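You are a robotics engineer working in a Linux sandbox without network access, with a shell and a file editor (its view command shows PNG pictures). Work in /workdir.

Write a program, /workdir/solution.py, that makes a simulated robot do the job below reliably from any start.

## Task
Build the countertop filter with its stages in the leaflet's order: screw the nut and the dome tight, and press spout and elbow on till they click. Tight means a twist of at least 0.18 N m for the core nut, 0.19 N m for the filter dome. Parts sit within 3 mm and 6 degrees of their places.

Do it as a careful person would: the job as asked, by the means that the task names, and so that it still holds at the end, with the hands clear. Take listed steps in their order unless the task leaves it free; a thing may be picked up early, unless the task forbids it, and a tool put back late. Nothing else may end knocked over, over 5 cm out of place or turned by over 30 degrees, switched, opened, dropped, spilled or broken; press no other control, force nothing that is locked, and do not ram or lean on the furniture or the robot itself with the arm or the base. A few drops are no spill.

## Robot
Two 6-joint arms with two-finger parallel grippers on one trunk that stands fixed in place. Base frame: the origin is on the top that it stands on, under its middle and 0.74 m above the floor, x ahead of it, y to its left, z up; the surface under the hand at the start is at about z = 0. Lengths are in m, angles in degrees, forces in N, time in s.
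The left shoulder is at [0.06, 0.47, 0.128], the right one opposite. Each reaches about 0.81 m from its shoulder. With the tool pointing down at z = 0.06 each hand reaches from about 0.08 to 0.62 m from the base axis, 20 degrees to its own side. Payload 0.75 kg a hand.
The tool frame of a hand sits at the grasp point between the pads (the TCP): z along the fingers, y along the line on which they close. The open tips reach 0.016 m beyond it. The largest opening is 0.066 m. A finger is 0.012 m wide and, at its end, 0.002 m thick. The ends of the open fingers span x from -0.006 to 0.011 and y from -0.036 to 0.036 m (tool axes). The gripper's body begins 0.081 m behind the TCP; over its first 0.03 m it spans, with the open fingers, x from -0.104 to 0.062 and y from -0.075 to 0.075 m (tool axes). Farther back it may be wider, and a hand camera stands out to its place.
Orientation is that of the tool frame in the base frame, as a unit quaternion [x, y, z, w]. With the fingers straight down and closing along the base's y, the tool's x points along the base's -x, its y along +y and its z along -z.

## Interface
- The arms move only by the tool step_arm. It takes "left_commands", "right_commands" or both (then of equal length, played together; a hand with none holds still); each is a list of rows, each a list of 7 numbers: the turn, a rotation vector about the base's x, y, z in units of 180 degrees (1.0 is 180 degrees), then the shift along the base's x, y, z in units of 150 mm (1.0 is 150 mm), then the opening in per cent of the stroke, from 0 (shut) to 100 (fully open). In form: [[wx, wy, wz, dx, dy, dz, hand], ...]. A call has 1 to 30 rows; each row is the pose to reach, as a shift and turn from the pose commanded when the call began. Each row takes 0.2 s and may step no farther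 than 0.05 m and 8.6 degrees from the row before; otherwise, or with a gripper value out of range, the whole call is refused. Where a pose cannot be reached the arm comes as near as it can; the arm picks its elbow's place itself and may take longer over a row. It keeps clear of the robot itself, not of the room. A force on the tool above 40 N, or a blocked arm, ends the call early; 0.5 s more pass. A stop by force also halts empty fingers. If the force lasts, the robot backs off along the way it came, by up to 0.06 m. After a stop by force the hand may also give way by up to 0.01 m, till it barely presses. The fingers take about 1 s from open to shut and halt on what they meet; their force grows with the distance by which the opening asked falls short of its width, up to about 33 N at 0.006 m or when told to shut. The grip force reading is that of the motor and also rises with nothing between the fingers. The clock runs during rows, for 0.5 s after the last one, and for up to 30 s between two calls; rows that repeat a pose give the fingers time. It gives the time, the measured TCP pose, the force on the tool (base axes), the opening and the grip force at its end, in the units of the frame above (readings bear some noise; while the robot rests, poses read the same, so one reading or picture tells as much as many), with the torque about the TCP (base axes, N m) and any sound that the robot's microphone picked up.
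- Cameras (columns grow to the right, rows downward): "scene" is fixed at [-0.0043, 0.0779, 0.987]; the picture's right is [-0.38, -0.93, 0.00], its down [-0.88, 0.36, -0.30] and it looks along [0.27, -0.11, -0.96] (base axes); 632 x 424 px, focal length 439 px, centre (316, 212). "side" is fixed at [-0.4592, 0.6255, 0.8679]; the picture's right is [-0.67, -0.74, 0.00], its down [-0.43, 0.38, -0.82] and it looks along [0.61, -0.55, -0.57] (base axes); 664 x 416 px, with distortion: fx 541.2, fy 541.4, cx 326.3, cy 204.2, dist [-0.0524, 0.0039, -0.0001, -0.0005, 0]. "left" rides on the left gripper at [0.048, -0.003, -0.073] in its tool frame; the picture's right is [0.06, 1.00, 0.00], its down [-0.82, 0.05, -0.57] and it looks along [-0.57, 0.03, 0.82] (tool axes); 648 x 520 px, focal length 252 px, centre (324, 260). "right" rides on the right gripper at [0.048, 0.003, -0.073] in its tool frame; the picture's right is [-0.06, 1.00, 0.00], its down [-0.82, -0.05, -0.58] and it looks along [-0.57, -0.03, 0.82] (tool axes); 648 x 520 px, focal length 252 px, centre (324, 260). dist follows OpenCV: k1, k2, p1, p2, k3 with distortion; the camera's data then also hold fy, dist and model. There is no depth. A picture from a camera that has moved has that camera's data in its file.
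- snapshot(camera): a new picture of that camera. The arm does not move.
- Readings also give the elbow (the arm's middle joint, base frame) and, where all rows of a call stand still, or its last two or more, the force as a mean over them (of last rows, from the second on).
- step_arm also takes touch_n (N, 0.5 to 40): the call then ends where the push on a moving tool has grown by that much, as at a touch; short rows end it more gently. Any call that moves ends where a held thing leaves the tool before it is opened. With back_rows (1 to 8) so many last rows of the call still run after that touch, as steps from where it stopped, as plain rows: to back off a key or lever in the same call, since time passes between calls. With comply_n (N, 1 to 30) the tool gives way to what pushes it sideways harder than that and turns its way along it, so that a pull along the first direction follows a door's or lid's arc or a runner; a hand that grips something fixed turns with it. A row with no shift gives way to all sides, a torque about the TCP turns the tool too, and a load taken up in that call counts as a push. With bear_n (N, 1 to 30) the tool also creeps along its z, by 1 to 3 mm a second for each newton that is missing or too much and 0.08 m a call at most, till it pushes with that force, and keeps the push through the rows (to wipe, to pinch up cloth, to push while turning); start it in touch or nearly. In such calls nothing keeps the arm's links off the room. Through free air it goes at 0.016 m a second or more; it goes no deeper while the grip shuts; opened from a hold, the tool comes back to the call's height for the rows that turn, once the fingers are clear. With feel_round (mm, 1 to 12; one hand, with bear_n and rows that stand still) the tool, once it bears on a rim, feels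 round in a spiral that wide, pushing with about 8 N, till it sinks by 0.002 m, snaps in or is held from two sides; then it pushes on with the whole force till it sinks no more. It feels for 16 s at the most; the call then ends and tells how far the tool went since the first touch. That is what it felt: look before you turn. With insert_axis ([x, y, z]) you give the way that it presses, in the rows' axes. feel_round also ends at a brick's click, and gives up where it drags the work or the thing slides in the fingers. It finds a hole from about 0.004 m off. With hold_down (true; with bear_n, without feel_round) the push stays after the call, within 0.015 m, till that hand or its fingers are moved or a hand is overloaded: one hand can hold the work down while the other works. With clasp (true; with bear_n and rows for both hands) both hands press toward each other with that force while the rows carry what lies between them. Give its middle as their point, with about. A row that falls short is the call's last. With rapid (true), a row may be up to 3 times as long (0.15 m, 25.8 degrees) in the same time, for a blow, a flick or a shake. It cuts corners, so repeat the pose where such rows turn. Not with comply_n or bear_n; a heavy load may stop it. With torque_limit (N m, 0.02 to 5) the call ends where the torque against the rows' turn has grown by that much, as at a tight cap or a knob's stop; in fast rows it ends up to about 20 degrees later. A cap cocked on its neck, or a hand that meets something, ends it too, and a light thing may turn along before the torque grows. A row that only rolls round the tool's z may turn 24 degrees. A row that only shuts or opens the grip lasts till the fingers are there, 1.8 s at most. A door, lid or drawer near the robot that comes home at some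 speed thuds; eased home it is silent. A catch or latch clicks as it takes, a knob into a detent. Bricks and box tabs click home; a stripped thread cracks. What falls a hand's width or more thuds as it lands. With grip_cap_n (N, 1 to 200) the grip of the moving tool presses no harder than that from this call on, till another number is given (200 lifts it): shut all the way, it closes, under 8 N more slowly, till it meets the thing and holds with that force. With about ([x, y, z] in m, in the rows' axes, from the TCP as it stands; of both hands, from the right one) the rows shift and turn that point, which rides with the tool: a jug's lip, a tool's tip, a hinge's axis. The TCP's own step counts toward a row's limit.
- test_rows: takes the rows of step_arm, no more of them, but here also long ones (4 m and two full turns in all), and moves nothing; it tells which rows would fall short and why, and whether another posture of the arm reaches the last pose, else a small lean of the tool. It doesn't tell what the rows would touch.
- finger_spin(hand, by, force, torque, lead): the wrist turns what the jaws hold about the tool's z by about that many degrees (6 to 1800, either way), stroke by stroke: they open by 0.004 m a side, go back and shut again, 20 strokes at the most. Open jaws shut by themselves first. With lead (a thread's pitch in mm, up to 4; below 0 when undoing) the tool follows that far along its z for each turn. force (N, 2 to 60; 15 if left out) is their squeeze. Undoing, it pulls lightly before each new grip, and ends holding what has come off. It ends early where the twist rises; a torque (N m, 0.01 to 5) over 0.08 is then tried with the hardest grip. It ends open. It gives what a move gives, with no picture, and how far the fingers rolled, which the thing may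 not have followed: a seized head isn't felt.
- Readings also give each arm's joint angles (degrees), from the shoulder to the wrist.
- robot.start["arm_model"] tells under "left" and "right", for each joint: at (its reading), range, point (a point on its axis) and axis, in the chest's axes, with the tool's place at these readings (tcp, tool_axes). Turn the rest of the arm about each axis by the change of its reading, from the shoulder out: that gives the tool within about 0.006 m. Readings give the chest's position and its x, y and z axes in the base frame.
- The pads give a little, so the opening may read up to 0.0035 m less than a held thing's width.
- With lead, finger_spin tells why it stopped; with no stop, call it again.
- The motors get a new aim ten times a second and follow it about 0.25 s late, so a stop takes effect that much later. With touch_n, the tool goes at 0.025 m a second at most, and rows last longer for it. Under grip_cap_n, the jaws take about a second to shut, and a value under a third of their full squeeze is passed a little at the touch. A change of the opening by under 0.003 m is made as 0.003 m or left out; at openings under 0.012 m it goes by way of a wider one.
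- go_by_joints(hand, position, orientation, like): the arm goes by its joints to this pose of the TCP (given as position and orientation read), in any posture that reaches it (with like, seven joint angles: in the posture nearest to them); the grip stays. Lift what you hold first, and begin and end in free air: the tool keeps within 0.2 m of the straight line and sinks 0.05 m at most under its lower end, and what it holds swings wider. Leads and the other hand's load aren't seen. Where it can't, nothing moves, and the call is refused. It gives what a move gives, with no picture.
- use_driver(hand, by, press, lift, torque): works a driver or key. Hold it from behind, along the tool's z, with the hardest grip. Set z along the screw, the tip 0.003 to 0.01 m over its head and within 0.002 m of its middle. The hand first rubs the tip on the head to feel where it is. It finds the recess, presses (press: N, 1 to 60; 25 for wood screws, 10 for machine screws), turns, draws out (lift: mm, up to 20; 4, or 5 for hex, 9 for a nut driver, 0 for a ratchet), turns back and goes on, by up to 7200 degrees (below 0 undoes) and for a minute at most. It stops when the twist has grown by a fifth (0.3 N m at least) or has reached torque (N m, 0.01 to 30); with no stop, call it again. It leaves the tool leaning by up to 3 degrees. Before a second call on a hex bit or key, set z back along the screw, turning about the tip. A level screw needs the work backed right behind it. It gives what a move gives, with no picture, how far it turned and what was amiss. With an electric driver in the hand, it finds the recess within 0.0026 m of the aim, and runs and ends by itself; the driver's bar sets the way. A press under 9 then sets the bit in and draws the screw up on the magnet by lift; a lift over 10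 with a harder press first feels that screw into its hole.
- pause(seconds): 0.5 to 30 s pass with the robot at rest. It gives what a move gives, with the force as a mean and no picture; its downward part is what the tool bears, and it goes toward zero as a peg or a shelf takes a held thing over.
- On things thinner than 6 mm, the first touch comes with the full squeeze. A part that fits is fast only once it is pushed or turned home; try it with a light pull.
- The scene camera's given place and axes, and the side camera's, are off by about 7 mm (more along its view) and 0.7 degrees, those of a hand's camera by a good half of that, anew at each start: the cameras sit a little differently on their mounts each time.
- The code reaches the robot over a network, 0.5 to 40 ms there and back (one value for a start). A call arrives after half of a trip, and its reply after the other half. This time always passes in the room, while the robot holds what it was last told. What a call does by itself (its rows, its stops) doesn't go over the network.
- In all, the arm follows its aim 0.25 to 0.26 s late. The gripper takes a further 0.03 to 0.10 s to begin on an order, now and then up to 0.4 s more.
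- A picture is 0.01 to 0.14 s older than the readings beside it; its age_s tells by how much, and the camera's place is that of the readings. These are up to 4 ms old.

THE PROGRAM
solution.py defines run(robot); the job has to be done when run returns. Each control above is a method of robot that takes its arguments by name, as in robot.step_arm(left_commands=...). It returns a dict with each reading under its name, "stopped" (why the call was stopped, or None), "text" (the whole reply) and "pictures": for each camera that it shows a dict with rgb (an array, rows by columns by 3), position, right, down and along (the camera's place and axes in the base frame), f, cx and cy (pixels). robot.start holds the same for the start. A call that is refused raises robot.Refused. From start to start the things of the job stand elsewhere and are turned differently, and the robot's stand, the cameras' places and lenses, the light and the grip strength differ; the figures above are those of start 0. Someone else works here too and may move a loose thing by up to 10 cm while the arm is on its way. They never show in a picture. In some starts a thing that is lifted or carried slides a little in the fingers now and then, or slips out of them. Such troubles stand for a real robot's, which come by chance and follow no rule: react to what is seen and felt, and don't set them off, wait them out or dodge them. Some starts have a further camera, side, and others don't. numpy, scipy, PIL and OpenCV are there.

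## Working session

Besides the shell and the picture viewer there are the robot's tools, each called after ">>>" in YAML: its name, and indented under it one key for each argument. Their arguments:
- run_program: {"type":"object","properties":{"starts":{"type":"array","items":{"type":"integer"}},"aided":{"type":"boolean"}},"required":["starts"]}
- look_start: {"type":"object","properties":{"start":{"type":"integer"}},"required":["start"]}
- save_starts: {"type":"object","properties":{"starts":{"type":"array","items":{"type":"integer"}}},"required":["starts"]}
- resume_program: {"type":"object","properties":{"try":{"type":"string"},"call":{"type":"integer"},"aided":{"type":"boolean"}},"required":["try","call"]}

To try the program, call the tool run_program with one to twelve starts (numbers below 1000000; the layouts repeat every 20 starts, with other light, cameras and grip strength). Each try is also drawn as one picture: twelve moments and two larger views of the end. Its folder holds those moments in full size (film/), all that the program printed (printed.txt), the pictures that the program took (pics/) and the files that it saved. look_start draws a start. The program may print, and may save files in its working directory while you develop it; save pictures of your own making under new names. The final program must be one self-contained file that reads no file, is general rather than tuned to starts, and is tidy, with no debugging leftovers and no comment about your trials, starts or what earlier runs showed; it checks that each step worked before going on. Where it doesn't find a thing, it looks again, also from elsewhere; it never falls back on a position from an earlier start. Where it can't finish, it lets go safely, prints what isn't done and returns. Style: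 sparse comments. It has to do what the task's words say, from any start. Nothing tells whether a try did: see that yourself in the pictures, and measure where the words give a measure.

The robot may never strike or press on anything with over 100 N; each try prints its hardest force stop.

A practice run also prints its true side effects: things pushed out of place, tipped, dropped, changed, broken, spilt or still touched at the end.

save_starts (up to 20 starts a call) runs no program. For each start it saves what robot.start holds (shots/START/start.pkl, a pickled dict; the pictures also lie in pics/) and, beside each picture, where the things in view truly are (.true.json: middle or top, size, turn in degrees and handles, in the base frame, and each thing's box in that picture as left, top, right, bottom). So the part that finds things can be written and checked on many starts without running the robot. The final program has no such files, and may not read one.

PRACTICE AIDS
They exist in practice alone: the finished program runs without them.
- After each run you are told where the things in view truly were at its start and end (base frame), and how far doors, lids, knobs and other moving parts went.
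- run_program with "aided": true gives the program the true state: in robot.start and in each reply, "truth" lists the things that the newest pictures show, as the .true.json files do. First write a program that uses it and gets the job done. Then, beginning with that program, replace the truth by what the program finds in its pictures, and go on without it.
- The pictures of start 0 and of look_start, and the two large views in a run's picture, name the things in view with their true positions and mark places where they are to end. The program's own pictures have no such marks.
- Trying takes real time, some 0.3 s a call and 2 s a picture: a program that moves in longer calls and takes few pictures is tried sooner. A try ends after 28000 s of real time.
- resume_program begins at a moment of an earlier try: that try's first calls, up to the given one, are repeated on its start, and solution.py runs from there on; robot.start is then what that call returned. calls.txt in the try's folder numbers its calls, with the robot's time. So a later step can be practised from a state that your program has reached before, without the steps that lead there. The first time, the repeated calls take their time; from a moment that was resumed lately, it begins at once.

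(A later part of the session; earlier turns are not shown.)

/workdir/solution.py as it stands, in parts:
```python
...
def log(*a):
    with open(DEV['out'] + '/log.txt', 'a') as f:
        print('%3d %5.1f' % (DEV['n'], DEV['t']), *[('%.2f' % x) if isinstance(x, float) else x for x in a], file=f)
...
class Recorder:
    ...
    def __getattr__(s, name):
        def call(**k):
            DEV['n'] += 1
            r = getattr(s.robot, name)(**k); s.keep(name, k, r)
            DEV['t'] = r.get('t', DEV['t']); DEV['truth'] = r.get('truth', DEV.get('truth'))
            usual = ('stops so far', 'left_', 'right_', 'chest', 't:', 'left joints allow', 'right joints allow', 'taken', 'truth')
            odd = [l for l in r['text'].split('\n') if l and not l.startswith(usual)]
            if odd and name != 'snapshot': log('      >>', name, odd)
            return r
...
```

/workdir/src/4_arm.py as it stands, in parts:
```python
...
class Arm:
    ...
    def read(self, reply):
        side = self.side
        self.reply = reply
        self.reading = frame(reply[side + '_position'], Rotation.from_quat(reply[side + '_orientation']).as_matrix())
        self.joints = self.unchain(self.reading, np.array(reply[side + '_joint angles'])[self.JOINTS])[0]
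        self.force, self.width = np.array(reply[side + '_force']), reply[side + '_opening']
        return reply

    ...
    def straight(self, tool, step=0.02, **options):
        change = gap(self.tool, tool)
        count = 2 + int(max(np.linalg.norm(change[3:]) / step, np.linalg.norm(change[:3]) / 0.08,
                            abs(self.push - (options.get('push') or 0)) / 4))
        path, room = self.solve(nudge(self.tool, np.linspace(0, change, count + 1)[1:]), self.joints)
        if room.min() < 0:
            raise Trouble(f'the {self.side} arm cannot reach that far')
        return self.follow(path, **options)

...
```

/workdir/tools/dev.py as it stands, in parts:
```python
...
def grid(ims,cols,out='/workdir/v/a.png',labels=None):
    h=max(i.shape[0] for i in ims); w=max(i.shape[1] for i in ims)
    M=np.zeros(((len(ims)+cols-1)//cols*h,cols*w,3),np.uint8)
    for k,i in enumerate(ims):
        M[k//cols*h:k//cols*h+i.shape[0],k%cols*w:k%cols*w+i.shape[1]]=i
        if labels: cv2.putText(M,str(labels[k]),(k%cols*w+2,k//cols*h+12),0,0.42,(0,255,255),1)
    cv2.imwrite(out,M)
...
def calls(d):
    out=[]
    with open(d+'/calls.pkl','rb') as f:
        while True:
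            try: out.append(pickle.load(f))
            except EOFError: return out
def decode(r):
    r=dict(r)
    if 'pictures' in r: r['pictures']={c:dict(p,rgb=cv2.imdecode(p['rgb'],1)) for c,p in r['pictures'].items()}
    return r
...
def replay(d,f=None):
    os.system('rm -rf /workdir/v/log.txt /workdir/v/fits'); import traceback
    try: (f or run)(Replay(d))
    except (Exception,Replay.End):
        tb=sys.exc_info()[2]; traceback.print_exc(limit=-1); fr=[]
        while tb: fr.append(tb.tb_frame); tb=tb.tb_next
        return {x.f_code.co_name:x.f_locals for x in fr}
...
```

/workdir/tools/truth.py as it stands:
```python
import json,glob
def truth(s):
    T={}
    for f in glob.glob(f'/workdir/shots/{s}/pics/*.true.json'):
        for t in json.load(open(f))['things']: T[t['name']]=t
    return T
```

```bash
cd /workdir; cat src/3_vision.py; cat tools/dev.py tools/build.py
```

```text
class View:
    """One picture, with the pose of its camera (x right, y down, z along)."""

    def __init__(self, picture):
        axes = np.c_[picture['right'], picture['down'], picture['along']]
        self.place = frame(picture['position'], Rotation.from_matrix(axes).as_matrix())
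        self.focal, self.centre = picture['f'], np.array([picture['cx'], picture['cy']]) - 0.5
        self.image = cv2.GaussianBlur(picture['rgb'].astype(np.float32), (0, 0), 0.7)
        self.free = np.zeros(self.image.shape[:2], bool)
        self.free[4:-4, 4:-4] = True
        self.cache = {}

    def pixels(self, points):
        """Projects points that are given in the camera's own frame."""
        return points[..., :2] / np.maximum(points[..., 2:], 1e-3) * self.focal + self.centre

    def project(self, points):
        return self.pixels(transform(inverse(self.place), points))

    def index(self, pixels):
        rows, columns = self.free.shape
        return (np.clip(pixels[..., 1] + 0.5, 0, rows - 1).astype(int),
                np.clip(pixels[..., 0] + 0.5, 0, columns - 1).astype(int))

    def cover(self, points, margin=3):
        """Leaves out the part of the picture that lies behind the hull of these points."""
        mask = np.zeros(self.free.shape, np.uint8)
        hull = cv2.convexHull(np.clip(self.project(points), -5000, 5000).astype(np.int32))
        cv2.fillConvexPoly(mask, hull, 1)
        self.free &= cv2.dilate(mask, np.ones((2 * margin + 1,) * 2, np.uint8)) == 0

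    def edge_field(self, blur):
        """Edge strength (0 to 1) times the unit number at twice the angle of the edge's normal."""
        if blur not in self.cache:
            smooth = cv2.GaussianBlur(self.image, (0, 0), blur)
            slope = cv2.Sobel(smooth, cv2.CV_32F, 1, 0) + 1j * cv2.Sobel(smooth, cv2.CV_32F, 0, 1)
            field = (slope ** 2).sum(2) * (blur * 0.31 / (smooth.mean(2) + 25)) ** 2
            self.cache[blur] = (field / (np.abs(field) + 0.02)).astype(np.complex64)
        return self.cache[blur]

    def likeness(self, colour):
        if colour not in self.cache:
            red, green, blue = np.moveaxis(np.log(cv2.GaussianBlur(self.image, (0, 0), 1.0) + 10), 2, 0)
            mean, tolerance = np.float32(COLOURS[colour])
            off = (np.dstack([red - green, blue - green, green]) - mean) / tolerance
            self.cache[colour] = 1 / (1 + (off ** 2).sum(2) / 6) ** 3
        return self.cache[colour]


def outline(edges, local):
    """Edge points, normals of their planes of sight and visibility, in the camera's frame."""
    points = transform(local, edges[:, :3])
    across = unit(np.cross(points, rotate(local, edges[:, 3:6])))
    sight = unit(points)
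    facing = points[..., 2] > 0.015
    for normal in (edges[:, 6:9], edges[:, 9:12]):
        facing &= (rotate(local, normal) * sight).sum(-1) < 0.96 - np.linalg.norm(normal, axis=1)
    sine = np.minimum(edges[:, 12:] / np.linalg.norm(points, axis=-1, keepdims=True), 0.9)
    return points + edges[:, 12:] * (across * np.sqrt(1 - sine ** 2) - sight * sine), across, facing


def hidden(points, eye, solids):
    steps = np.r_[0.002:0.02:0.002, 0.02:0.16:0.004][:, None, None]
    samples = points + steps * unit(eye - points)
    behind = np.zeros(len(points), bool)
    for a, b, radius in solids:
        axis = unit(b - a)
        along = (samples - a) @ axis
        aside = np.linalg.norm(samples - a - along[..., None] * axis, axis=-1)
        behind |= ((along > 3e-4) & (along < np.linalg.norm(b - a) - 3e-4) & (aside < radius - 6e-4)).any(0)
    return behind


def colour_match(view, shape, poses):
    local = (inverse(view.place) @ poses).astype(np.float32)
    total = np.ones(len(poses))
    for colour, spots in shape.spots.items():
        points = transform(local, spots[:, :3])
        at = view.index(view.pixels(points))
        seen = ((rotate(local, spots[:, 3:]) * unit(points)).sum(-1) < -0.15) & view.free[at]
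        total *= ((view.likeness(colour)[at] * seen).sum(1) + 0.25) / (seen.sum(1) + 1)
    return total ** (1 / max(len(shape.spots), 1))


def edge_match(view, edges, poses, blur):
    scores = []
    for chunk in np.array_split(poses, 1 + len(poses) * len(edges) // 200000):
        points, across, facing = outline(edges.astype(np.float32), (inverse(view.place) @ chunk).astype(np.float32))
        at = view.index(view.pixels(points))
        normal = unit(across[..., :2])
        agree = (view.edge_field(blur)[at] * (normal[..., 0] - 1j * normal[..., 1]) ** 2).real
        seen = facing & view.free[at]
        scores.append((agree * seen).sum(1) / np.maximum(seen.sum(1), 0.5 * facing.sum(1) + 1))
    return np.maximum(np.concatenate(scores), 0)


def match(views, shape, poses, size, samples=150):
    """How well each of the poses fits the pictures, overlooking errors of about this size."""
    edges = shape.edges[np.random.default_rng(0).permutation(len(shape.edges))[:samples]]
    total = np.zeros(len(poses))
    for view in views:
        distance = np.linalg.norm(poses[:, :3, 3].mean(0) - view.place[:3, 3])
        blur = float(np.clip(np.round(size * view.focal / distance), 1, 5))
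        colour = colour_match(view, shape, poses)
        likely = colour > 0.35 * colour.max()
        total[likely] += edge_match(view, edges, poses[likely], blur) * colour[likely]
    return total / len(views)


def search(views, shape, guess, sigma, count=1500):
    """The best pose about a guess, by random sampling in rounds that narrow down."""
    random = np.random.default_rng(0)
    changes = np.zeros((1, 6))
    for scale, size in ((1, 0.002), (0.4, 0.0013), (0.15, 0.0007)):
        trials = changes[random.integers(len(changes), size=count)] + scale * random.normal(size=(count, 6))
        trials = np.r_[changes, trials]
        scores = match(views, shape, nudge(guess, trials * sigma), size) * np.exp(-0.01 * (trials ** 2).sum(1))
        changes = trials[np.argsort(-scores)[:8]]
    return nudge(guess, changes[0] * sigma)


def nearest_edges(view, pixels, normals, width):
    """Offsets along the normals to the most likely edges, and those edges' contrast."""
    steps = np.arange(-width - 1.5, width + 1.6, 0.5)
    profile = 0
    for aside in (-1, 0, 1):
        grid = pixels[:, None] + steps[:, None] * normals[:, None] + aside * normals[:, None, ::-1] * [1, -1]
        profile += cv2.remap(view.image, grid.astype(np.float32), None, cv2.INTER_CUBIC,
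                             borderMode=cv2.BORDER_REPLICATE) / 3
    slope = np.linalg.norm(profile[:, 2:] - profile[:, :-2], axis=2) / (profile.mean((1, 2))[:, None] + 25)
    before, here, after, steps = slope[:, :-2], slope[:, 1:-1], slope[:, 2:], steps[2:-2]
    merit = ((here >= before) & (here > after)) * np.sqrt(here) * np.exp(-0.5 * (steps / width) ** 2)
    best = np.arange(len(pixels)), merit.argmax(1)
    bend = np.minimum(before[best] - 2 * here[best] + after[best], -1e-9)
    offsets = steps[best[1]] + np.clip(0.25 * (before[best] - after[best]) / bend, -0.5, 0.5)
    return offsets, here[best] * (merit[best] > 0)


class Fit:
    """A pose drawn onto the edges in the pictures; quality is the share of edges that were found."""

    def __init__(self, views, shape, start, sigma, prior=None, widths=(5, 3, 2, 2)):
        prior = start if prior is None else prior
        self.pose, self.quality, self.count, self.information = start, 0.0, 0, np.diag(sigma ** -2.0)
        for width in widths:
            rows = [row for view in views if (row := self.measure(view, shape, width))]
            if not rows:
                return
            slopes, offsets, weights = map(np.concatenate, zip(*rows))
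            slopes, change = slopes * sigma, np.zeros(6)
            for k in range(6):
                scale = max(0.4, 0.5 * width * 0.7 ** k)
                robust = weights / (1 + ((offsets - slopes @ change) / scale) ** 2) ** 2 / 0.36
                normal = slopes.T @ (slopes * robust[:, None]) + np.eye(6)
                change = np.linalg.solve(normal, slopes.T @ (robust * offsets) + gap(self.pose, prior) / sigma)
            self.pose = nudge(self.pose, change * sigma)
        self.count = len(offsets)
        self.quality = np.mean((np.abs(offsets - slopes @ change) < 1.0) & (weights > 0.08))
        self.information = normal / np.outer(sigma, sigma)
        self.colour = max(colour_match(view, shape, self.pose[None])[0] for view in views)

    def measure(self, view, shape, width):
        local = inverse(view.place) @ self.pose
        points, across, seen = outline(shape.edges, local)
        pixels = view.pixels(points)
        seen &= view.free[view.index(pixels)]
        seen[seen] = ~hidden(transform(inverse(local), points[seen]), inverse(local)[:3, 3], shape.solids)
        if not seen.any():
            return None
        points, across = points[seen], across[seen]
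        offsets, contrast = nearest_edges(view, pixels[seen], unit(across[:, :2]), width)
        gain = view.focal / points[:, 2] / np.linalg.norm(across[:, :2], axis=1)
        pull = rotate(view.place, across * gain[:, None])
        arms = transform(view.place, points) - self.pose[:3, 3]
        self.marks = getattr(self, 'marks', {}); self.marks[id(view)] = pixels[seen], offsets, contrast  #D
        return np.c_[np.cross(arms, pull), pull], offsets, np.clip(contrast / 0.12, 0, 1) ** 2


def refine(views, shape, guess, sigma):
    return Fit(views, shape, search(views, shape, guess, sigma), sigma, guess)


def scan(view, shape, low, high, height, yaws, step, keep=4):
    """The best upright poses, well apart, of a thing that stands in this rectangle."""
    xs, ys = np.meshgrid(np.arange(low[0], high[0], step), np.arange(low[1], high[1], step))
    places = np.c_[xs.ravel(), ys.ravel(), np.full(xs.size, height)]
    middle = shape.edges[:, :3].mean(0)[2] * Z
    places = places[view.free[view.index(view.project(places + middle))]]
    if not len(places):
        return []
    poses = np.concatenate([upright(places, yaw) for yaw in yaws])
    if shape.spots:
        colour = np.concatenate([colour_match(view, shape, c) for c in np.array_split(poses, 1 + len(poses) // 20000)])
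        poses = poses[np.argsort(-colour)[:20000]]
    scores = match([view], shape, poses, step / 2, 110)
    found = []
    while len(found) < keep and scores.max() > 0:
        best = poses[scores.argmax()]
        found.append((scores.max(), best))
        scores[np.linalg.norm(poses[:, :3, 3] - best[:3, 3], axis=1) < 0.02] = 0
    return found
import glob,pickle,json,time,sys,os
for _f in sorted(glob.glob('/workdir/src/[1-9]_*.py')): exec(compile(open(_f).read(),_f,'exec'))
exec(open("/workdir/src/0_dev.txt").read()); DEV["out"]="/workdir/v"
exec(open('/workdir/tools/truth.py').read())
def draw(v,shape=None,pose=None,fit=None,sc=2,crop=None,pad=25,size=None):
    im=np.clip(v.image[...,::-1],0,255).astype(np.uint8); im=im.copy(); im[~v.free]//=2
    if fit is not None and id(v) in getattr(fit,'marks',{}): px,off,g=fit.marks[id(v)]; good=(np.abs(off)<1)&(g>0.034)
    elif shape is not None:
        P,a,seen=outline(shape.edges,inverse(v.place)@pose); px=v.pixels(P)[seen]; good=np.ones(len(px),bool)
    else: px=np.zeros((0,2)); good=[]
    H,W=v.free.shape
    if crop=='auto':
        crop=(0,0,W,H) if not len(px) else (int(np.clip(px[:,0].min()-pad,0,W-10)),int(np.clip(px[:,1].min()-pad,0,H-10)),int(np.clip(px[:,0].max()+pad,10,W)),int(np.clip(px[:,1].max()+pad,10,H)))
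    if crop is None: crop=(0,0,W,H)
    im=im[crop[1]:crop[3],crop[0]:crop[2]]
    if size: sc=size/max(im.shape[:2])
    im=cv2.resize(im,None,fx=sc,fy=sc,interpolation=cv2.INTER_CUBIC)
    for p,gd in zip(px,good): cv2.circle(im,tuple(map(int,((p-crop[:2]+0.5)*sc-0.5).round())),1,(0,255,0) if gd else (0,0,255),-1)
    return im
def grid(ims,cols,out='/workdir/v/a.png',labels=None):
    h=max(i.shape[0] for i in ims); w=max(i.shape[1] for i in ims)
    M=np.zeros(((len(ims)+cols-1)//cols*h,cols*w,3),np.uint8)
    for k,i in enumerate(ims):
        M[k//cols*h:k//cols*h+i.shape[0],k%cols*w:k%cols*w+i.shape[1]]=i
        if labels: cv2.putText(M,str(labels[k]),(k%cols*w+2,k//cols*h+12),0,0.42,(0,255,255),1)
    cv2.imwrite(out,M)
def loadlog(d): return pickle.load(open(d+'/log.pkl','rb'))
def calls(d):
    out=[]
    with open(d+'/calls.pkl','rb') as f:
        while True:
            try: out.append(pickle.load(f))
            except EOFError: return out
def decode(r):
    r=dict(r)
    if 'pictures' in r: r['pictures']={c:dict(p,rgb=cv2.imdecode(p['rgb'],1)) for c,p in r['pictures'].items()}
    return r
class Fake:
    class Refused(Exception): pass
    def __init__(s,start): s.start=start
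class Replay:
    class Refused(Exception): pass
    class End(BaseException): pass
    def __init__(s,d):
        s.L=calls(d); s.start=decode(s.L[0][2]); s.i=0
    def __getattr__(s,name):
        def call(**k):
            s.i+=1; DEV['n']=s.i
            if s.i>=len(s.L): raise Replay.End()
            if s.L[s.i][0]!=name: print('mismatch',s.i,name,s.L[s.i][0]); raise Replay.End()
            return decode(s.L[s.i][2])
        return call
def replay(d,f=None):
    os.system('rm -rf /workdir/v/log.txt /workdir/v/fits'); import traceback
    try: (f or run)(Replay(d))
    except (Exception,Replay.End):
        tb=sys.exc_info()[2]; traceback.print_exc(limit=-1); fr=[]
        while tb: fr.append(tb.tb_frame); tb=tb.tb_next
        return {x.f_code.co_name:x.f_locals for x in fr}
def scatter(series,title='',size=(400,300)):
    im=np.full((size[1],size[0],3),255,np.uint8); X_=np.concatenate([s[0] for s in series]); Y_=np.concatenate([s[1] for s in series])
    x0,x1,y0,y1=X_.min(),X_.max(),Y_.min(),Y_.max(); f=lambda x,y:(int(10+(x-x0)/(x1-x0+1e-9)*(size[0]-20)),int(size[1]-10-(y-y0)/(y1-y0+1e-9)*(size[1]-40)))
    cv2.line(im,f(0,y0),f(0,y1),(200,200,200)); cv2.line(im,f(x0,0),f(x1,0),(200,200,200))
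    for s,c in zip(series,[(200,0,0),(0,0,220),(0,150,0),(0,150,200),(150,0,150)]):
        for x,y in zip(*s): cv2.circle(im,f(x,y),2,c,-1)
    cv2.putText(im,'%s x[%.2f,%.2f] y[%.2f,%.2f]'%(title,x0,x1,y0,y1),(2,14),0,0.42,(0,0,0),1); return im
import sys,glob,re
final='final' in sys.argv; extra=[a for a in sys.argv[1:] if a.endswith('.py')]
files=sorted(glob.glob('/workdir/src/[1-9]_*.py'))
txt=''.join(open(f).read() for f in files)
if final:
    txt=''.join(l for l in txt.splitlines(True) if not l.rstrip().endswith('#D'))
else:
    txt+=open('/workdir/src/0_dev.txt').read()+''.join('\n\n'+open(f).read() for f in extra)
    txt+='''
_run = run
def run(robot):
    t0 = time.process_time()
    try: _run(Recorder(robot))
    finally:
        pickle.dump(DEV['trace'], open('trace.pkl', 'wb')); log('cpu', time.process_time() - t0)
'''
open('/workdir/solution.py','w').write(txt); compile(txt,'solution.py','exec'); print(len(txt.splitlines()),'lines')
```

```bash
cd /workdir; cat runs/009_start0/log.txt | tail -60; ls runs/009_start0; cat runs/009_start0/calls.txt | tail -20; ls exp
```

```text
  0   0.0 travel left [199.9 510.1 288.1] lift 0.00 0 margin 130.2 [168.9 272.1]
  1   4.1 travel right [ 199.9 -509.9  288.1] lift 0.00 0 margin 79.7 [130.46 272.1 ]
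  4   9.2 mount q 1.00 n 84 c 1.00 [-1.75 -2.34 94.55] tilt [ -0.2  -32.81] yaw -85.8 [ 4.43  1.23 -6.16]
  4   9.2 travel left [218.45  10.33 243.23] lift 0.00 0 margin 65.9 [276.17  90.9 ]
  6  24.4 base q 0.89 n 199 c 0.31 [232.54 -54.54   1.47] tilt [ 1.79 -0.17] yaw 131.7
  6  24.4 calibrated left [ 0.    0.26  0.12 -1.52 -1.11 -0.43] [ 0.05 -0.01  0.18] base [245.5  -57.18 131.45] misfit [0.13]
  6  24.4 travel left [231.32   1.08 225.87] lift 0.00 0 margin 35.6 [80.74 60.61]
  8  27.6 base q 0.88 n 226 c 0.50 [245.37 -57.42   0.6 ] tilt [0.2  0.12] yaw 131.4
  8  27.6 calibrated left [-0.    0.3   0.09 -1.71 -1.13 -0.11] [ 0.06 -0.27  0.16] base [246.63 -56.99 131.74] misfit [0.56 0.71]
  8  27.6 travel left [219.98  -8.45 227.22] lift 0.00 0 margin 35.8 [59.95 61.07]
 10  32.7 base q 0.88 n 241 c 0.44 [246.74 -57.37   0.41] tilt [-0.16 -0.14] yaw 131.8
 10  32.7 calibrated left [-0.    0.42 -0.02 -1.58 -1.19 -0.29] [-0.07 -0.05  0.11] base [246.27 -58.38 131.59] misfit [0.58 1.08 0.74]
 10  32.7 travel left [184.77   7.79 180.29] lift 0.00 0 margin 29.4 [58.28 55.2 ]
 12  36.1 base q 0.88 n 241 c 0.43 [247.33 -59.65   0.83] tilt [-0.28 -0.04] yaw 131.9
 12  36.1 calibrated left [-0.    0.03  0.86 -1.59 -1.7   0.03] [-0.07  0.05 -1.31] base [245.85 -56.7  131.93] misfit [1.12 1.42 0.39 0.86]
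 12  36.1 travel left [281.35  24.8  181.15] lift 0.00 0 margin 44.0 [56.92 70.97]
 14  39.1 base q 0.94 n 232 c 0.53 [245.13 -56.44  -0.7 ] tilt [0.3  0.26] yaw 131.8
 14  39.1 calibrated left [-0.    0.06  0.82 -1.48 -1.72 -0.34] [-0.15  0.06 -1.37] base [245.23 -57.24 131.53] misfit [0.9  1.59 0.44 1.2  2.02]
 14  39.1 travel left [212.86  28.95 130.58] lift 0.00 0 margin 36.1 [72.69 76.03]
 16  41.9 base q 0.88 n 181 c 0.30 [245.19 -56.63  -0.68] tilt [-0.17  0.05] yaw 131.7
 16  41.9 calibrated left [-0.    0.23  0.52 -1.5  -1.59 -0.18] [-0.17  0.02 -1.12] base [245.61 -58.02 131.72] misfit [0.88 1.67 0.32 1.7  2.17 1.19]
 16  41.9 travel left [220.05   7.4  179.92] lift 0.00 0 margin 37.1 [76.66 62.07]
 18  44.0 base q 0.85 n 199 c 0.31 [245.67 -58.06  -0.01] tilt [-0.02  0.17] yaw 131.7
 18  44.0 calibrated left [-0.    0.25  0.5  -1.5  -1.58 -0.18] [-0.17  0.01 -1.23] base [245.62 -57.95 131.72] misfit [0.82 1.64 0.32 1.74 2.16 1.23 0.64]
 18  44.0 ===== core seal
 18  44.0 travel left [300.97 157.1   93.91] lift 0.00 0 margin 21.6 [63.09 53.41]
 20  50.5 core seal q 0.93 n 74 c 0.83 [301.07 191.61   9.81] tilt [0.64 0.81] yaw -0.0
 20  50.5 travel left [300.45 188.09  49.44] lift 0.00 0 margin 4.0 [56.66 21.74]
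 22  52.0 core seal q 0.97 n 74 c 0.85 [301.38 191.18   9.85] tilt [0.75 0.6 ] yaw -0.0
 25  55.1    settle 3 [ 0.09 -0.05  0.71] [ 0.08  0.05 -0.35]
 25  55.1    lower 14.29 push 0.0 [ 0.09 -0.05] [ 0.08  0.05 -0.35] [-5.2  8.3  1.4] 62.10
 26  56.1    lower 11.08 push 1.4 [-0.49  0.13] [-0.03 -0.1  -0.14] [-0.8  0.4  2.7] 62.10
 27  57.0    lower 9.37 push 1.7 [-0.68 -0.08] [-0.27 -0.16 -0.17] [-0.5  1.   2.9] 62.10
 28  58.0    lower 7.30 push 1.5 [-0.75  1.03] [ 0.31 -0.02  0.01] [ 2.2 -1.9  2.6] 62.10
 29  58.9    lower 5.80 push 1.9 [-0.74  1.33] [ 0.34 -0.05  0.08] [0.7 0.4 2.3] 62.10
 30  59.9    lower 4.81 push 2.8 [-0.73  1.43] [0.51 0.08 0.14] [ 0.9 -1.   3.4] 62.10
 31  60.8    lower 3.90 push 3.0 [-0.52  1.13] [0.43 0.01 0.11] [ 0.8 -0.9  3.3] 62.10
 32  62.2 gripped 36.50 32.90
 33  63.5 travel left [222.48 -39.69 197.04] lift 0.15 0 margin 4.0 [28.46 15.04]
 35  69.7 held q 0.98 n 58 c 0.44 [227.57 -45.17 174.43] tilt [ 1.84 -2.25] yaw -119.9 moved [ 0.18 -1.37  0.18] [ 0.53 -0.03 -0.02]
 35  69.7 base q 0.85 n 150 c 0.43 [245.91 -57.18   0.11] tilt [-0.03 -0.12] yaw 132.0
 37  72.3    settle 2 [-0.65  0.17  2.35] [-0.34  0.02 -0.04]
 38  72.3 held q 0.97 n 58 c 0.48 [246.88 -57.75 168.09] tilt [-0.05 -0.25] yaw -119.9 moved [ 0.37 -0.34 -0.23] [-0.14 -0.19 -0.  ]
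 38  72.3 base q 0.82 n 122 c 0.43 [245.69 -57.13  -0.2 ] tilt [-0.04 -0.18] yaw 132.0
 40  74.7    settle 2 [0.11 0.21 1.69] [-0.19  0.14  0.24]
 40  74.7 ===== core seal aligned
 40  74.7    lower 130.71 push 0.0 [0.11 0.21] [-0.19  0.14  0.24] [  3.7 -13.    1.5] 36.50
 41  76.0    lower 120.58 push 2.4 [0.79 0.49] [0.56 0.54 0.13] [1.  3.4 3.6] 36.50
 42  77.3    lower 109.03 push 4.1 [-0.46  0.04] [ 0.35  0.27 -0.24] [-0.8 -2.9  9.6] 36.50
 43  78.7    lower 105.72 push 12.3 [-0.85  1.21] [1.3  0.85 0.32] [-0.7 -3.2 16.6] 36.50
 44  80.0    lower 104.51 push 21.5 [-0.78  1.7 ] [1.55 0.9  0.43] [-0.3 -3.3 23.4] 36.50
 45  81.2    lower 103.91 push 25.6 [-0.86  1.71] [1.02 0.83 0.37] [-0.7  3.9 18.9] 36.50
 46  81.2 held q 0.42 n 62 c 0.53 [245.13 -58.82 141.18] tilt [-6.55  5.54] yaw -120.3 moved [-1.83  0.48 -1.14] [-4.51 -5.85  0.01]
 46  81.2 base q 0.78 n 130 c 0.43 [245.92 -57.56  -0.31] tilt [-0.16 -0.24] yaw 131.9
 47  81.2 cpu 15.86
calls.pkl
calls.txt
ck_018_core_seal.pkl
ck_040_core_seal_aligned.pkl
film
film.png
fits
log.txt
pics
printed.txt
solution.py
trace.pkl
27 57.0 s step_arm
28 58.0 s step_arm
29 58.9 s step_arm
30 59.9 s step_arm
31 60.8 s step_arm
32 62.2 s step_arm
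33 63.5 s step_arm
34 69.7 s step_arm
35 69.7 s snapshot
36 71.3 s step_arm
37 72.3 s step_arm
38 72.3 s snapshot
39 73.7 s step_arm
40 74.7 s step_arm
41 76.0 s step_arm
42 77.3 s step_arm
43 78.7 s step_arm
44 80.0 s step_arm
45 81.2 s step_arm
46 81.2 s snapshot
base.py
e1.py
e2.py
e3.py
e4.py
id1.py
kin.py
```

View /workdir/start0/pics/000_scene.png

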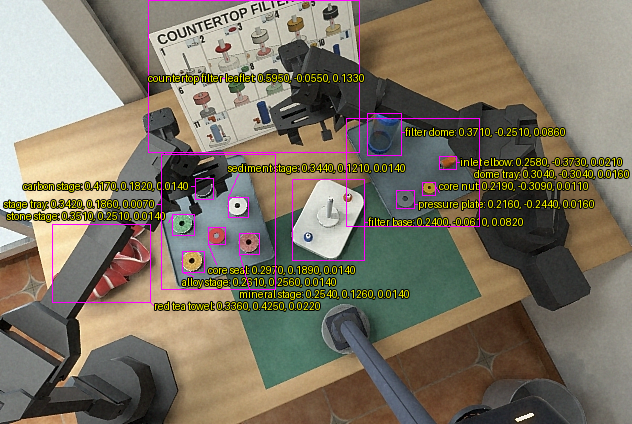

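View /workdir/start0/pics/000_side.png

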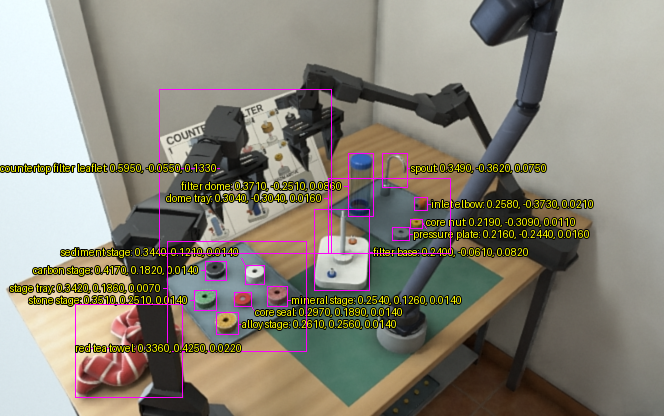

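```bash
cd /workdir; cat > tools/s1.py <<'E'
exec(open('/workdir/tools/dev.py').read())
L=calls('runs/009_start0')
ims=[]
for i in (22,35,38,46):
    r=decode(L[i][2]); p=r['pictures']['left']; im=p['rgb'][...,::-1]
    ims.append(cv2.resize(im[130:330,220:420],None,fx=3.5,fy=3.5,interpolation=cv2.INTER_CUBIC))
grid(ims,2)
E
python3 tools/s1.py; cat shots/0/pics/*scene*.true.json | head -c 3500
```

```text
{"time_s": 0.0, "things": [{"name": "filter base", "centre": [0.24, -0.061, 0.082], "size": [0.17, 0.12, 0.164], "yaw": 132.0, "tilt": 0, "foot_top_z": [0.0, 0.164], "box": [292, 179, 364, 260]}, {"name": "core seal", "centre": [0.297, 0.189, 0.014], "size": [0.038, 0.038, 0.004], "yaw": 87.0, "tilt": 0, "foot_top_z": [0.012, 0.016], "box": [208, 227, 225, 244]}, {"name": "sediment stage", "centre": [0.344, 0.121, 0.014], "size": [0.044, 0.044, 0.02], "yaw": 87.0, "tilt": 0, "foot_top_z": [0.004, 0.024], "box": [228, 197, 248, 217]}, {"name": "alloy stage", "centre": [0.261, 0.256, 0.014], "size": [0.044, 0.044, 0.02], "yaw": 87.0, "tilt": 0, "foot_top_z": [0.004, 0.024], "box": [182, 251, 204, 272]}, {"name": "carbon stage", "centre": [0.417, 0.182, 0.014], "size": [0.044, 0.044, 0.02], "yaw": 87.0, "tilt": 0, "foot_top_z": [0.004, 0.024], "box": [195, 178, 213, 199]}, {"name": "mineral stage", "centre": [0.254, 0.126, 0.014], "size": [0.044, 0.044, 0.02], "yaw": 87.0, "tilt": 0, "foot_top_z": [0.004, 0.024], "box": [239, 233, 259, 254]}, {"name": "stone stage", "centre": [0.351, 0.251, 0.014], "size": [0.044, 0.044, 0.02], "yaw": 87.0, "tilt": 0, "foot_top_z": [0.004, 0.024], "box": [172, 214, 194, 235]}, {"name": "pressure plate", "centre": [0.216, -0.244, 0.016], "size": [0.042, 0.042, 0.008], "yaw": 93.0, "tilt": 0, "foot_top_z": [0.012, 0.02], "box": [396, 190,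 414, 208]}, {"name": "core nut", "centre": [0.219, -0.309, 0.011], "size": [0.029, 0.029, 0.014], "yaw": -87.0, "tilt": 0, "foot_top_z": [0.004, 0.018], "box": [422, 182, 435, 195]}, {"name": "filter dome", "centre": [0.371, -0.251, 0.086], "size": [0.059, 0.059, 0.163], "yaw": -87.0, "tilt": 0, "foot_top_z": [0.004, 0.167], "box": [367, 113, 401, 155]}, {"name": "spout", "centre": [0.349, -0.362, 0.075], "size": [0.02, 0.071, 0.144], "yaw": -87.0, "tilt": 2, "foot_top_z": [0.002, 0.149]}, {"name": "inlet elbow", "centre": [0.258, -0.373, 0.021], "size": [0.038, 0.02, 0.034], "yaw": -87.0, "tilt": 0, "foot_top_z": [0.004, 0.038], "box": [439, 156, 456, 169]}, {"name": "stage tray", "centre": [0.342, 0.186, 0.007], "size": [0.225, 0.27, 0.014], "yaw": -93.0, "tilt": 0, "foot_top_z": [0.0, 0.015], "box": [161, 154, 275, 289]}, {"name": "countertop filter leaflet", "centre": [0.595, -0.055, 0.133], "size": [0.42, 0.193, 0.265], "yaw": -90.0, "tilt": 0, "foot_top_z": [0.0, 0.265], "box": [148, 0, 359, 152]}, {"name": "dome tray", "centre": [0.304, -0.304, 0.016], "size": [0.225, 0.27, 0.032], "yaw": -87.0, "tilt": 0, "foot_top_z": [0.0, 0.032], "box": [346, 118, 479, 226]}, {"name": "red tea towel", "centre": [0.336, 0.425, 0.022], "corners": [[0.264, 0.495, 0.022], [0.298, 0.34, 0.028], [0.431, 0.338, 0.044], [0.308, 0.563, 0.005]], "top_z": 0.068, "own_corners": [[0.377, 0.407, 0.001], [0.431, 0.338, 0.044], [0.276, 0.401, 0.001], [0.337, 0.542, 0.001]], "lies_open": 0.21, "box": [52, 224, 150, 302]}]}
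```

View /workdir/v/a.png

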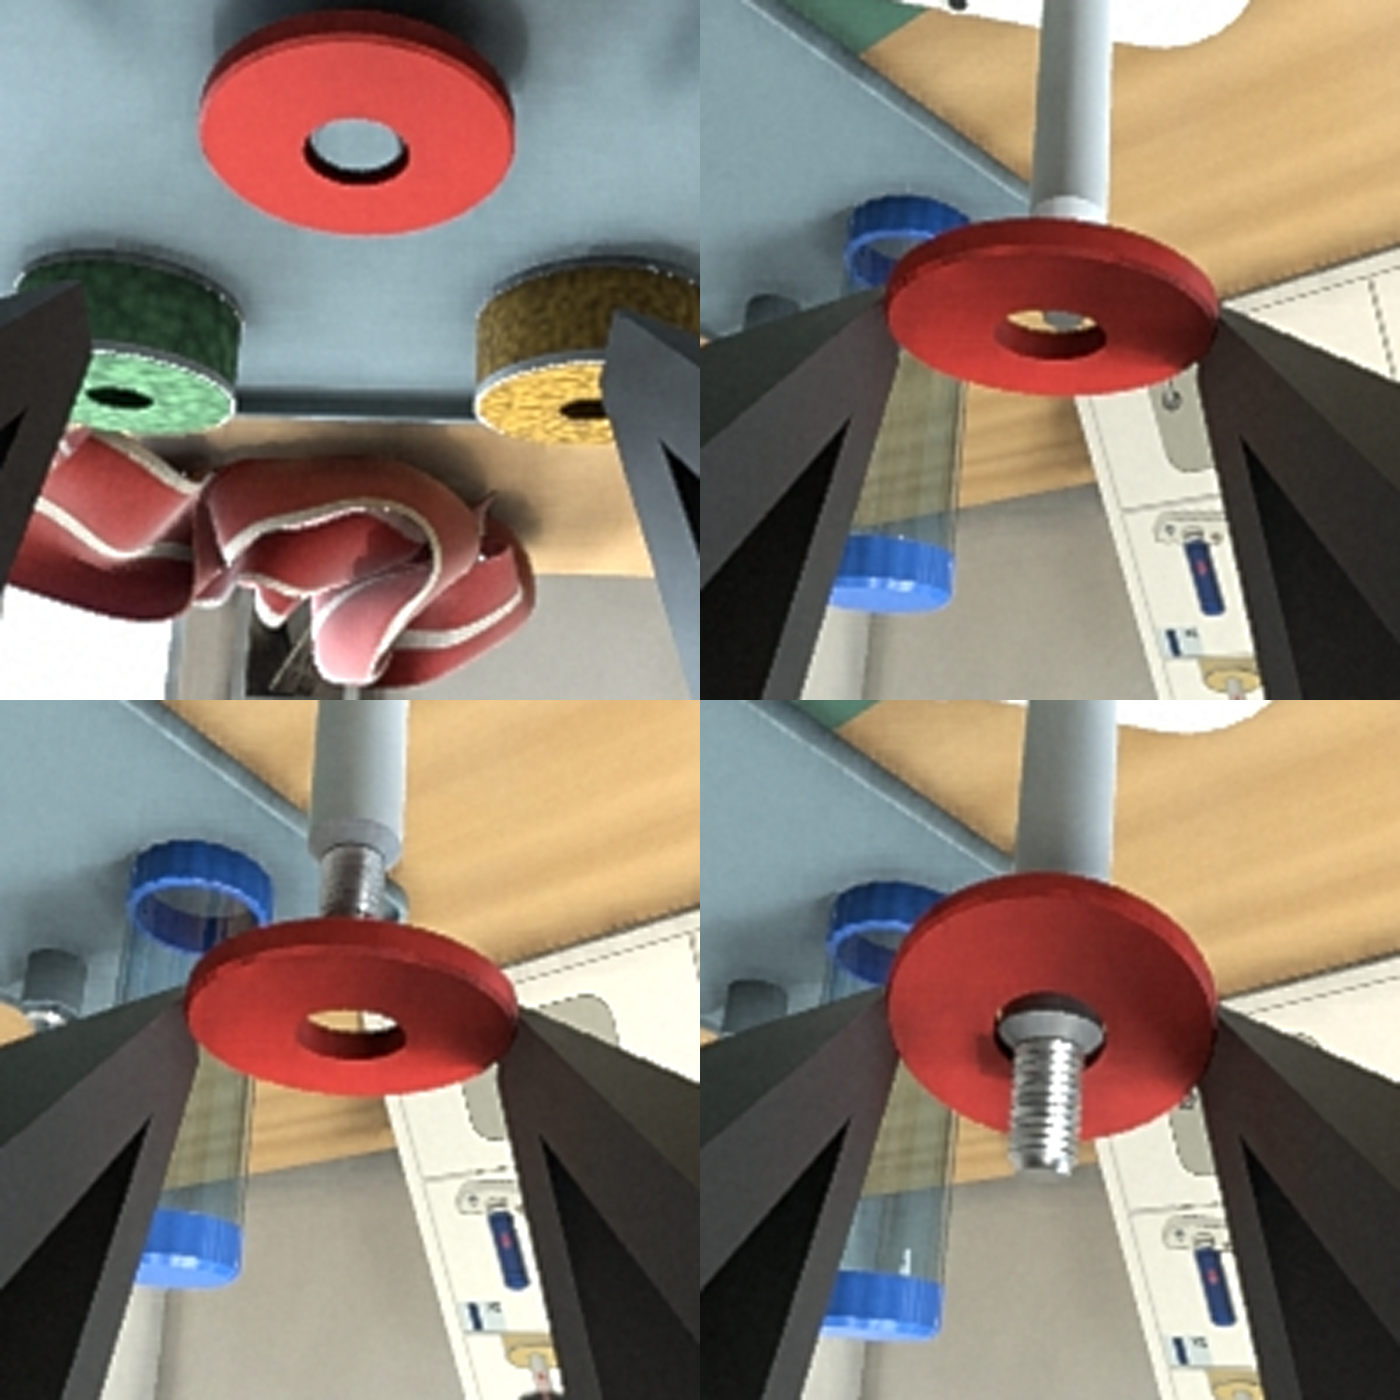

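```bash
cd /workdir; grep -n "=====\|lower\|seated\|>>\|gripped" runs/007_start0/log.txt | head -90; ls runs/007_start0/fits | head -80 | tr '\n' ' '
```

```text
25: 18  45.5 ===== core seal
32: 29  64.4 gripped 37.10 9.60
46: 49  93.6       >> step_arm ['stopped in row 6 (left hand): the held thing left the tool; the commanded pose is now the measured one']
48: 50  96.4       >> step_arm ['stopped in row 9 (left hand): the held thing left the tool; the commanded pose is now the measured one']
54: 55 103.9 seated q 0.25 n 75 c 0.04 [244.68 -57.36  29.18] tilt [ 0.01 -0.37] yaw 132.2
55: 55 103.9 ===== sediment stage
62: 64 120.5 gripped 41.60 17.70
76: 84 152.6       >> step_arm ['stopped in row 11 (left hand): the held thing left the tool; the commanded pose is now the measured one']
79: 86 156.8       >> step_arm ['stopped in row 9 (left hand): the held thing left the tool; the commanded pose is now the measured one']
84: 90 161.4 seated q 0.25 n 87 c 0.75 [246.82 -58.5   35.42] tilt [ 0.65 -0.21] yaw 132.1
85: 90 161.4 ===== alloy stage
92:100 179.9 gripped 42.60 18.10
106:123 213.9       >> step_arm ['stops so far: 1, the hardest at 41 N', 'stopped in row 13 (left hand): the force on the tool passed its limit at 41 N (the readings are from after the stop); the commanded pose is now the measured one']
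108:124 217.7       >> step_arm ['stops so far: 1, the hardest at 41 N']
110:125 218.7       >> step_arm ['stops so far: 2, the hardest at 41 N', 'stopped in row 3 (left hand): the force on the tool passed its limit at 41 N (the readings are from after the stop); the commanded pose is now the measured one']
114:127 221.5       >> step_arm ['stops so far: 2, the hardest at 41 N']
115:128 223.8       >> step_arm ['stops so far: 2, the hardest at 41 N']
117:129 223.8 seated q 0.17 n 86 c 0.04 [249.68 -60.79  69.43] tilt [-0.01  0.2 ] yaw 129.3
118:129 223.8 ===== carbon stage
119:130 226.2       >> step_arm ['stops so far: 2, the hardest at 41 N']
121:131 232.6       >> step_arm ['stops so far: 2, the hardest at 41 N']
124:133 234.0       >> step_arm ['stops so far: 2, the hardest at 41 N']
126:135 235.5       >> step_arm ['stops so far: 2, the hardest at 41 N']
127:136 236.6       >> step_arm ['stops so far: 2, the hardest at 41 N']
128:137 237.8       >> step_arm ['stops so far: 2, the hardest at 41 N']
129:138 238.9       >> step_arm ['stops so far: 2, the hardest at 41 N']
131:139 240.5       >> step_arm ['stops so far: 2, the hardest at 41 N']
132:140 241.6       >> step_arm ['stops so far: 2, the hardest at 41 N']
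133:141 242.8       >> step_arm ['stops so far: 2, the hardest at 41 N']
134:142 243.9       >> step_arm ['stops so far: 2, the hardest at 41 N']
135:143 245.1       >> step_arm ['stops so far: 2, the hardest at 41 N']
137:144 247.0       >> step_arm ['stops so far: 2, the hardest at 41 N']
138:144 247.0 gripped 42.20 18.20
139:145 248.7       >> step_arm ['stops so far: 2, the hardest at 41 N']
142:147 253.4       >> step_arm ['stops so far: 2, the hardest at 41 N']
143:148 257.6       >> step_arm ['stops so far: 2, the hardest at 41 N']
146:150 259.8       >> step_arm ['stops so far: 2, the hardest at 41 N']
147:151 261.0       >> step_arm ['stops so far: 2, the hardest at 41 N']
148:152 262.1       >> step_arm ['stops so far: 2, the hardest at 41 N']
149:153 263.2       >> step_arm ['stops so far: 2, the hardest at 41 N']
150:154 264.4       >> step_arm ['stops so far: 2, the hardest at 41 N']
154:156 266.1       >> step_arm ['stops so far: 2, the hardest at 41 N']
158:158 267.9       >> step_arm ['stops so far: 2, the hardest at 41 N']
159:159 269.0       >> step_arm ['stops so far: 2, the hardest at 41 N']
160:160 270.2       >> step_arm ['stops so far: 2, the hardest at 41 N']
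161:161 271.3       >> step_arm ['stops so far: 2, the hardest at 41 N']
162:162 272.5       >> step_arm ['stops so far: 2, the hardest at 41 N']
164:163 273.8       >> step_arm ['stops so far: 2, the hardest at 41 N']
166:164 276.5       >> step_arm ['stops so far: 2, the hardest at 41 N']
168:165 279.6       >> step_arm ['stops so far: 2, the hardest at 41 N']
170:166 281.8       >> step_arm ['stops so far: 2, the hardest at 41 N']
174:168 283.6       >> step_arm ['stops so far: 2, the hardest at 41 N']
175:169 285.9       >> step_arm ['stops so far: 2, the hardest at 41 N']
177:170 285.9 seated q 0.67 n 86 c 0.61 [248.64 -60.38  80.79] tilt [1.06 0.61] yaw 129.5
178:170 285.9 ===== mineral stage
179:171 288.1       >> step_arm ['stops so far: 2, the hardest at 41 N']
181:172 294.1       >> step_arm ['stops so far: 2, the hardest at 41 N']
184:174 295.7       >> step_arm ['stops so far: 2, the hardest at 41 N']
186:176 297.3       >> step_arm ['stops so far: 2, the hardest at 41 N']
188:177 298.9       >> step_arm ['stops so far: 2, the hardest at 41 N']
189:178 300.0       >> step_arm ['stops so far: 2, the hardest at 41 N']
190:179 301.1       >> step_arm ['stops so far: 2, the hardest at 41 N']
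192:180 303.1       >> step_arm ['stops so far: 2, the hardest at 41 N']
193:180 303.1 gripped 41.30 19.50
194:181 304.8       >> step_arm ['stops so far: 2, the hardest at 41 N']
197:183 309.0       >> step_arm ['stops so far: 2, the hardest at 41 N']
198:184 312.7       >> step_arm ['stops so far: 2, the hardest at 41 N']
201:186 315.2       >> step_arm ['stops so far: 2, the hardest at 41 N']
202:187 316.4       >> step_arm ['stops so far: 2, the hardest at 41 N']
203:188 317.5       >> step_arm ['stops so far: 2, the hardest at 41 N']
204:189 318.6       >> step_arm ['stops so far: 2, the hardest at 41 N']
205:190 319.8       >> step_arm ['stops so far: 2, the hardest at 41 N']
209:192 321.5       >> step_arm ['stops so far: 2, the hardest at 41 N']
210:193 322.6       >> step_arm ['stops so far: 2, the hardest at 41 N']
211:194 323.7       >> step_arm ['stops so far: 2, the hardest at 41 N']
212:195 324.9       >> step_arm ['stops so far: 2, the hardest at 41 N']
213:196 326.0       >> step_arm ['stops so far: 2, the hardest at 41 N']
217:198 327.7       >> step_arm ['stops so far: 2, the hardest at 41 N']
218:199 328.8       >> step_arm ['stops so far: 2, the hardest at 41 N']
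219:200 330.0       >> step_arm ['stops so far: 2, the hardest at 41 N']
220:201 331.1       >> step_arm ['stops so far: 2, the hardest at 41 N']
221:202 332.3       >> step_arm ['stops so far: 2, the hardest at 41 N']
223:203 333.8       >> step_arm ['stops so far: 2, the hardest at 41 N']
225:204 335.9       >> step_arm ['stops so far: 2, the hardest at 41 N']
227:205 338.3       >> step_arm ['stops so far: 2, the hardest at 41 N']
231:207 340.2       >> step_arm ['stops so far: 2, the hardest at 41 N']
232:208 342.6       >> step_arm ['stops so far: 2, the hardest at 41 N']
234:209 342.6 seated q 0.75 n 87 c 0.41 [248.91 -59.08  95.84] tilt [-0.12  0.91] yaw 128.7
235:209 342.6 ===== stone stage
236:210 344.9       >> step_arm ['stops so far: 2, the hardest at 41 N']
004_mount.jpg 006_base.jpg 008_base.jpg 010_base.jpg 012_base.jpg 014_base.jpg 016_base.jpg 018_base.jpg 021_core_seal.jpg 023_core_seal.jpg 031_held.jpg 033_base.jpg 033_held.jpg 039_base.jpg 039_held.jpg 045_base.jpg 045_held.jpg 052_base.jpg 052_held.jpg 055_base.jpg 055_seated.jpg 058_sediment_stage.jpg 060_sediment_stage.jpg 066_held.jpg 069_base.jpg 069_held.jpg 075_base.jpg 075_held.jpg 076_base.jpg 076_held.jpg 087_base.jpg 087_held.jpg 090_base.jpg 090_seated.jpg 094_alloy_stage.jpg 096_alloy_stage.jpg 102_held.jpg 104_base.jpg 104_held.jpg 109_base.jpg 109_held.jpg 115_base.jpg 115_held.jpg 126_base.jpg 126_held.jpg 129_base.jpg 129_seated.jpg 132_carbon_stage.jpg 134_carbon_stage.jpg 146_held.jpg 149_base.jpg 149_held.jpg 155_base.jpg 155_held.jpg 157_base.jpg 157_held.jpg 167_base.jpg 167_held.jpg 170_base.jpg 170_seated.jpg 173_mineral_stage.jpg 175_mineral_stage.jpg 182_held.jpg 185_base.jpg 185_held.jpg 191_base.jpg 191_held.jpg 197_base.jpg 197_held.jpg 206_base.jpg 206_held.jpg 209_base.jpg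 209_seated.jpg 212_stone_stage.jpg 214_stone_stage.jpg 219_held.jpg 221_base.jpg 221_held.jpg 225_base.jpg 225_held.jpg 
```

```bash
cd /workdir; python3 - <<'E'
import re
p='src/4_arm.py'; s=open(p).read()
s=s.replace('''        count = 2 + int(max(np.linalg.norm(change[3:]) / step, np.linalg.norm(change[:3]) / 0.08,
                            abs(self.push - (options.get('push') or 0)) / 4))''','''        count = 2 + int(max(np.linalg.norm(change[3:]) / step, np.linalg.norm(change[:3]) / 0.08,
                            abs(self.push - (options.get('push') or 0)) / 4))''')
open(p,'w').write(s)
p='src/0_dev.txt'; s=open(p).read()
s=s.replace("usual = ('stops so far', ","usual = ('stops so far', ")
s+='''def truly(robot, camera, *names):
    r = robot.snapshot(camera=camera)
    for t in (r.get('truth') or {}).get('things', []) if isinstance(r.get('truth'), dict) else r.get('truth') or []:
        if any(n in t['name'] for n in names): log('   TRUE', t['name'], t['centre'], 'yaw', t.get('yaw'), 'tilt', t.get('tilt'), t.get('foot_top_z'))
    return r
'''
open(p,'w').write(s)
E
cat > tools/s2.py <<'E'
exec(open('/workdir/tools/dev.py').read())
L=calls('runs/009_start0')
for i in range(40,len(L)):
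    n,k,r=L[i]
    print(i,n,{a:(np.array(b)[[0,-1]]*[180,180,180,150,150,150,1] if 'comm' in a else b) for a,b in k.items()}, len(k.get('left_commands',[])))
print(L[45][2]['text']); print(L[46][2].keys()); print(open('runs/009_start0/printed.txt').read()[-900:])
E
python3 tools/s2.py
```

```text
40 step_arm {'left_commands': array([[ 0.02,  0.  ,  0.01, -0.39,  0.43, -0.04,  0.  ],
       [ 0.04,  0.  ,  0.02, -0.77,  0.86, -0.07,  0.  ]])} 2
41 step_arm {'left_commands': array([[  1.14,   0.26,   0.03,   0.24,  -1.54, -15.96,   0.  ],
       [  1.  ,   0.32,   0.25,   0.32,  -1.32, -27.15,   0.  ]])} 4
42 step_arm {'left_commands': array([[  0.16,   0.05,  -0.02,  -0.34,   0.2 ,  -3.72,   0.  ],
       [  0.63,   0.21,   0.74,   6.14,   3.34, -14.84,   0.  ]])} 4
43 step_arm {'left_commands': array([[  0.26,   0.08,   0.04,  -0.25,   0.5 ,  -4.94,   0.  ],
       [  1.04,   0.31,   0.19,  -0.45,   2.26, -19.69,   0.  ]])} 4
44 step_arm {'left_commands': array([[  0.48,   0.36,   0.12,  -0.9 ,   1.09,  -5.1 ,   0.  ],
       [  2.  ,   0.87,   0.35,  -1.75,   4.54, -19.41,   0.  ]])} 4
45 step_arm {'left_commands': array([[ 0.31,  0.03, -0.15, -0.05, -1.04,  0.93,  0.  ],
       [ 1.62,  0.52, -0.02, -1.04,  1.61, -4.36,  0.  ]])} 3
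46 snapshot {'camera': 'left'} 0
t: 81.2
left_position: [0.2404, -0.0523, 0.1611]
left_orientation: [0.312, 0.893, -0.121, 0.3]
left_force: [-0.7, 3.9, 18.9]
left_ft_torque: [-0.44, -0.25, -0.17]
left_opening: 0.0365
left_gripper_force: 32.8
left_joint angles: [78.7, 20.1, 0.0, 83.5, -29.6, 48.9, 54.4]
left_elbow: [0.091, 0.3141, 0.389]
right_position: [0.1969, -0.5116, 0.2963]
right_orientation: [0.003, 1.0, 0.01, 0.004]
right_force: [-0.1, 0.1, 0.5]
right_ft_torque: [0.0, 0.0, 0.0]
right_opening: 0.0659
right_gripper_force: 0.1
right_joint angles: [-18.6, -38.8, 0.0, 110.0, 1.3, 108.7, -17.9]
right_elbow: [-0.0739, -0.425, 0.399]
left joints allow a turn about the tool's z of: [230.0, -120.0]
chest position: [-0.0001, 0.0001, 0.1281]
chest axes: [[1.0, 0.0, 0.0002], [0.0, 1.0, 0.0], [-0.0002, 0.0, 1.0]]
dict_keys(['stopped', 'text', 'taken', 'pictures'])
h=0)
    ~~~~~~~~~~~~^^^^^^^^^^^^^^^^^^
  File "solution.py", line 592, in straight
    return self.follow(path, **options)
           ~~~~~~~~~~~^^^^^^^^^^^^^^^^^
  File "solution.py", line 574, in follow
    stopped = self.call(rows, **options)['stopped']
              ~~~~~~~~~^^^^^^^^^^^^^^^^^
  File "solution.py", line 547, in call
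    return self.read(self.robot.step_arm(**{self.side + '_commands': np.array(rows).tolist()}, **options))
                     ~~~~~~~~~~~~~~~~~~~^^^^^^^^^^^^^^^^^^^^^^^^^^^^^^^^^^^^^^^^^^^^^^^^^^^^^^^^^^^^^^^^^
  File "solution.py", line 970, in call
    r = getattr(s.robot, name)(**k); s.keep(name, k, r)
           ~~~~~~~~~~~~^^
Refused: row 1 steps farther than a row can; nothing moved
```

```bash
cd /workdir; cat > tools/s3.py <<'E'
exec(open('/workdir/tools/dev.py').read())
F=replay('runs/009_start0')
print(F.keys())
f=F['follow']; print(f['rows']*[57.3,57.3,57.3,1000,1000,1000]); a=f['self']; print(a.strain,a.lead,a.push,a.joints, f['path'])
E
python3 tools/s3.py; diff <(python3 tools/build.py >/dev/null; cat solution.py) runs/009_start0/solution.py
```

```text
dict_keys(['replay', 'run', 'thread_on', 'straight', 'follow', 'call'])
[[  57.17   93.43   95.62 -292.07  101.59 -325.28]
 [ -78.73  -48.51   16.77  327.53  299.57  587.97]
 [  71.17   86.95  105.22 -338.2   152.51 -334.63]
 [ -39.57  107.67   -3.31 -624.68  200.83  492.52]
 [ -42.39   61.44   39.9   176.75  -77.05   -0.98]
 [ -27.78   74.63   46.85   84.66  -88.88  -83.45]
 [ -27.78   74.63   46.85   84.66  -88.88  -83.45]]
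[-0.05  3.6   1.79  1.9   1.77 -0.41] [-0.3   0.65 -0.3   0.1   0.05 -0.15] 25.550017777518537 [ 78.61  20.13  83.41 -29.45  48.88  54.31] [ 78.61  20.13  83.41 -29.45  48.88  54.31]
992,996d991
< def truly(robot, camera, *names):
<     r = robot.snapshot(camera=camera)
<     for t in (r.get('truth') or {}).get('things', []) if isinstance(r.get('truth'), dict) else r.get('truth') or []:
<         if any(n in t['name'] for n in names): log('   TRUE', t['name'], t['centre'], 'yaw', t.get('yaw'), 'tilt', t.get('tilt'), t.get('foot_top_z'))
<     return rTraceback (most recent call last):
  File "<string>", line 49, in call
Replay.End
```

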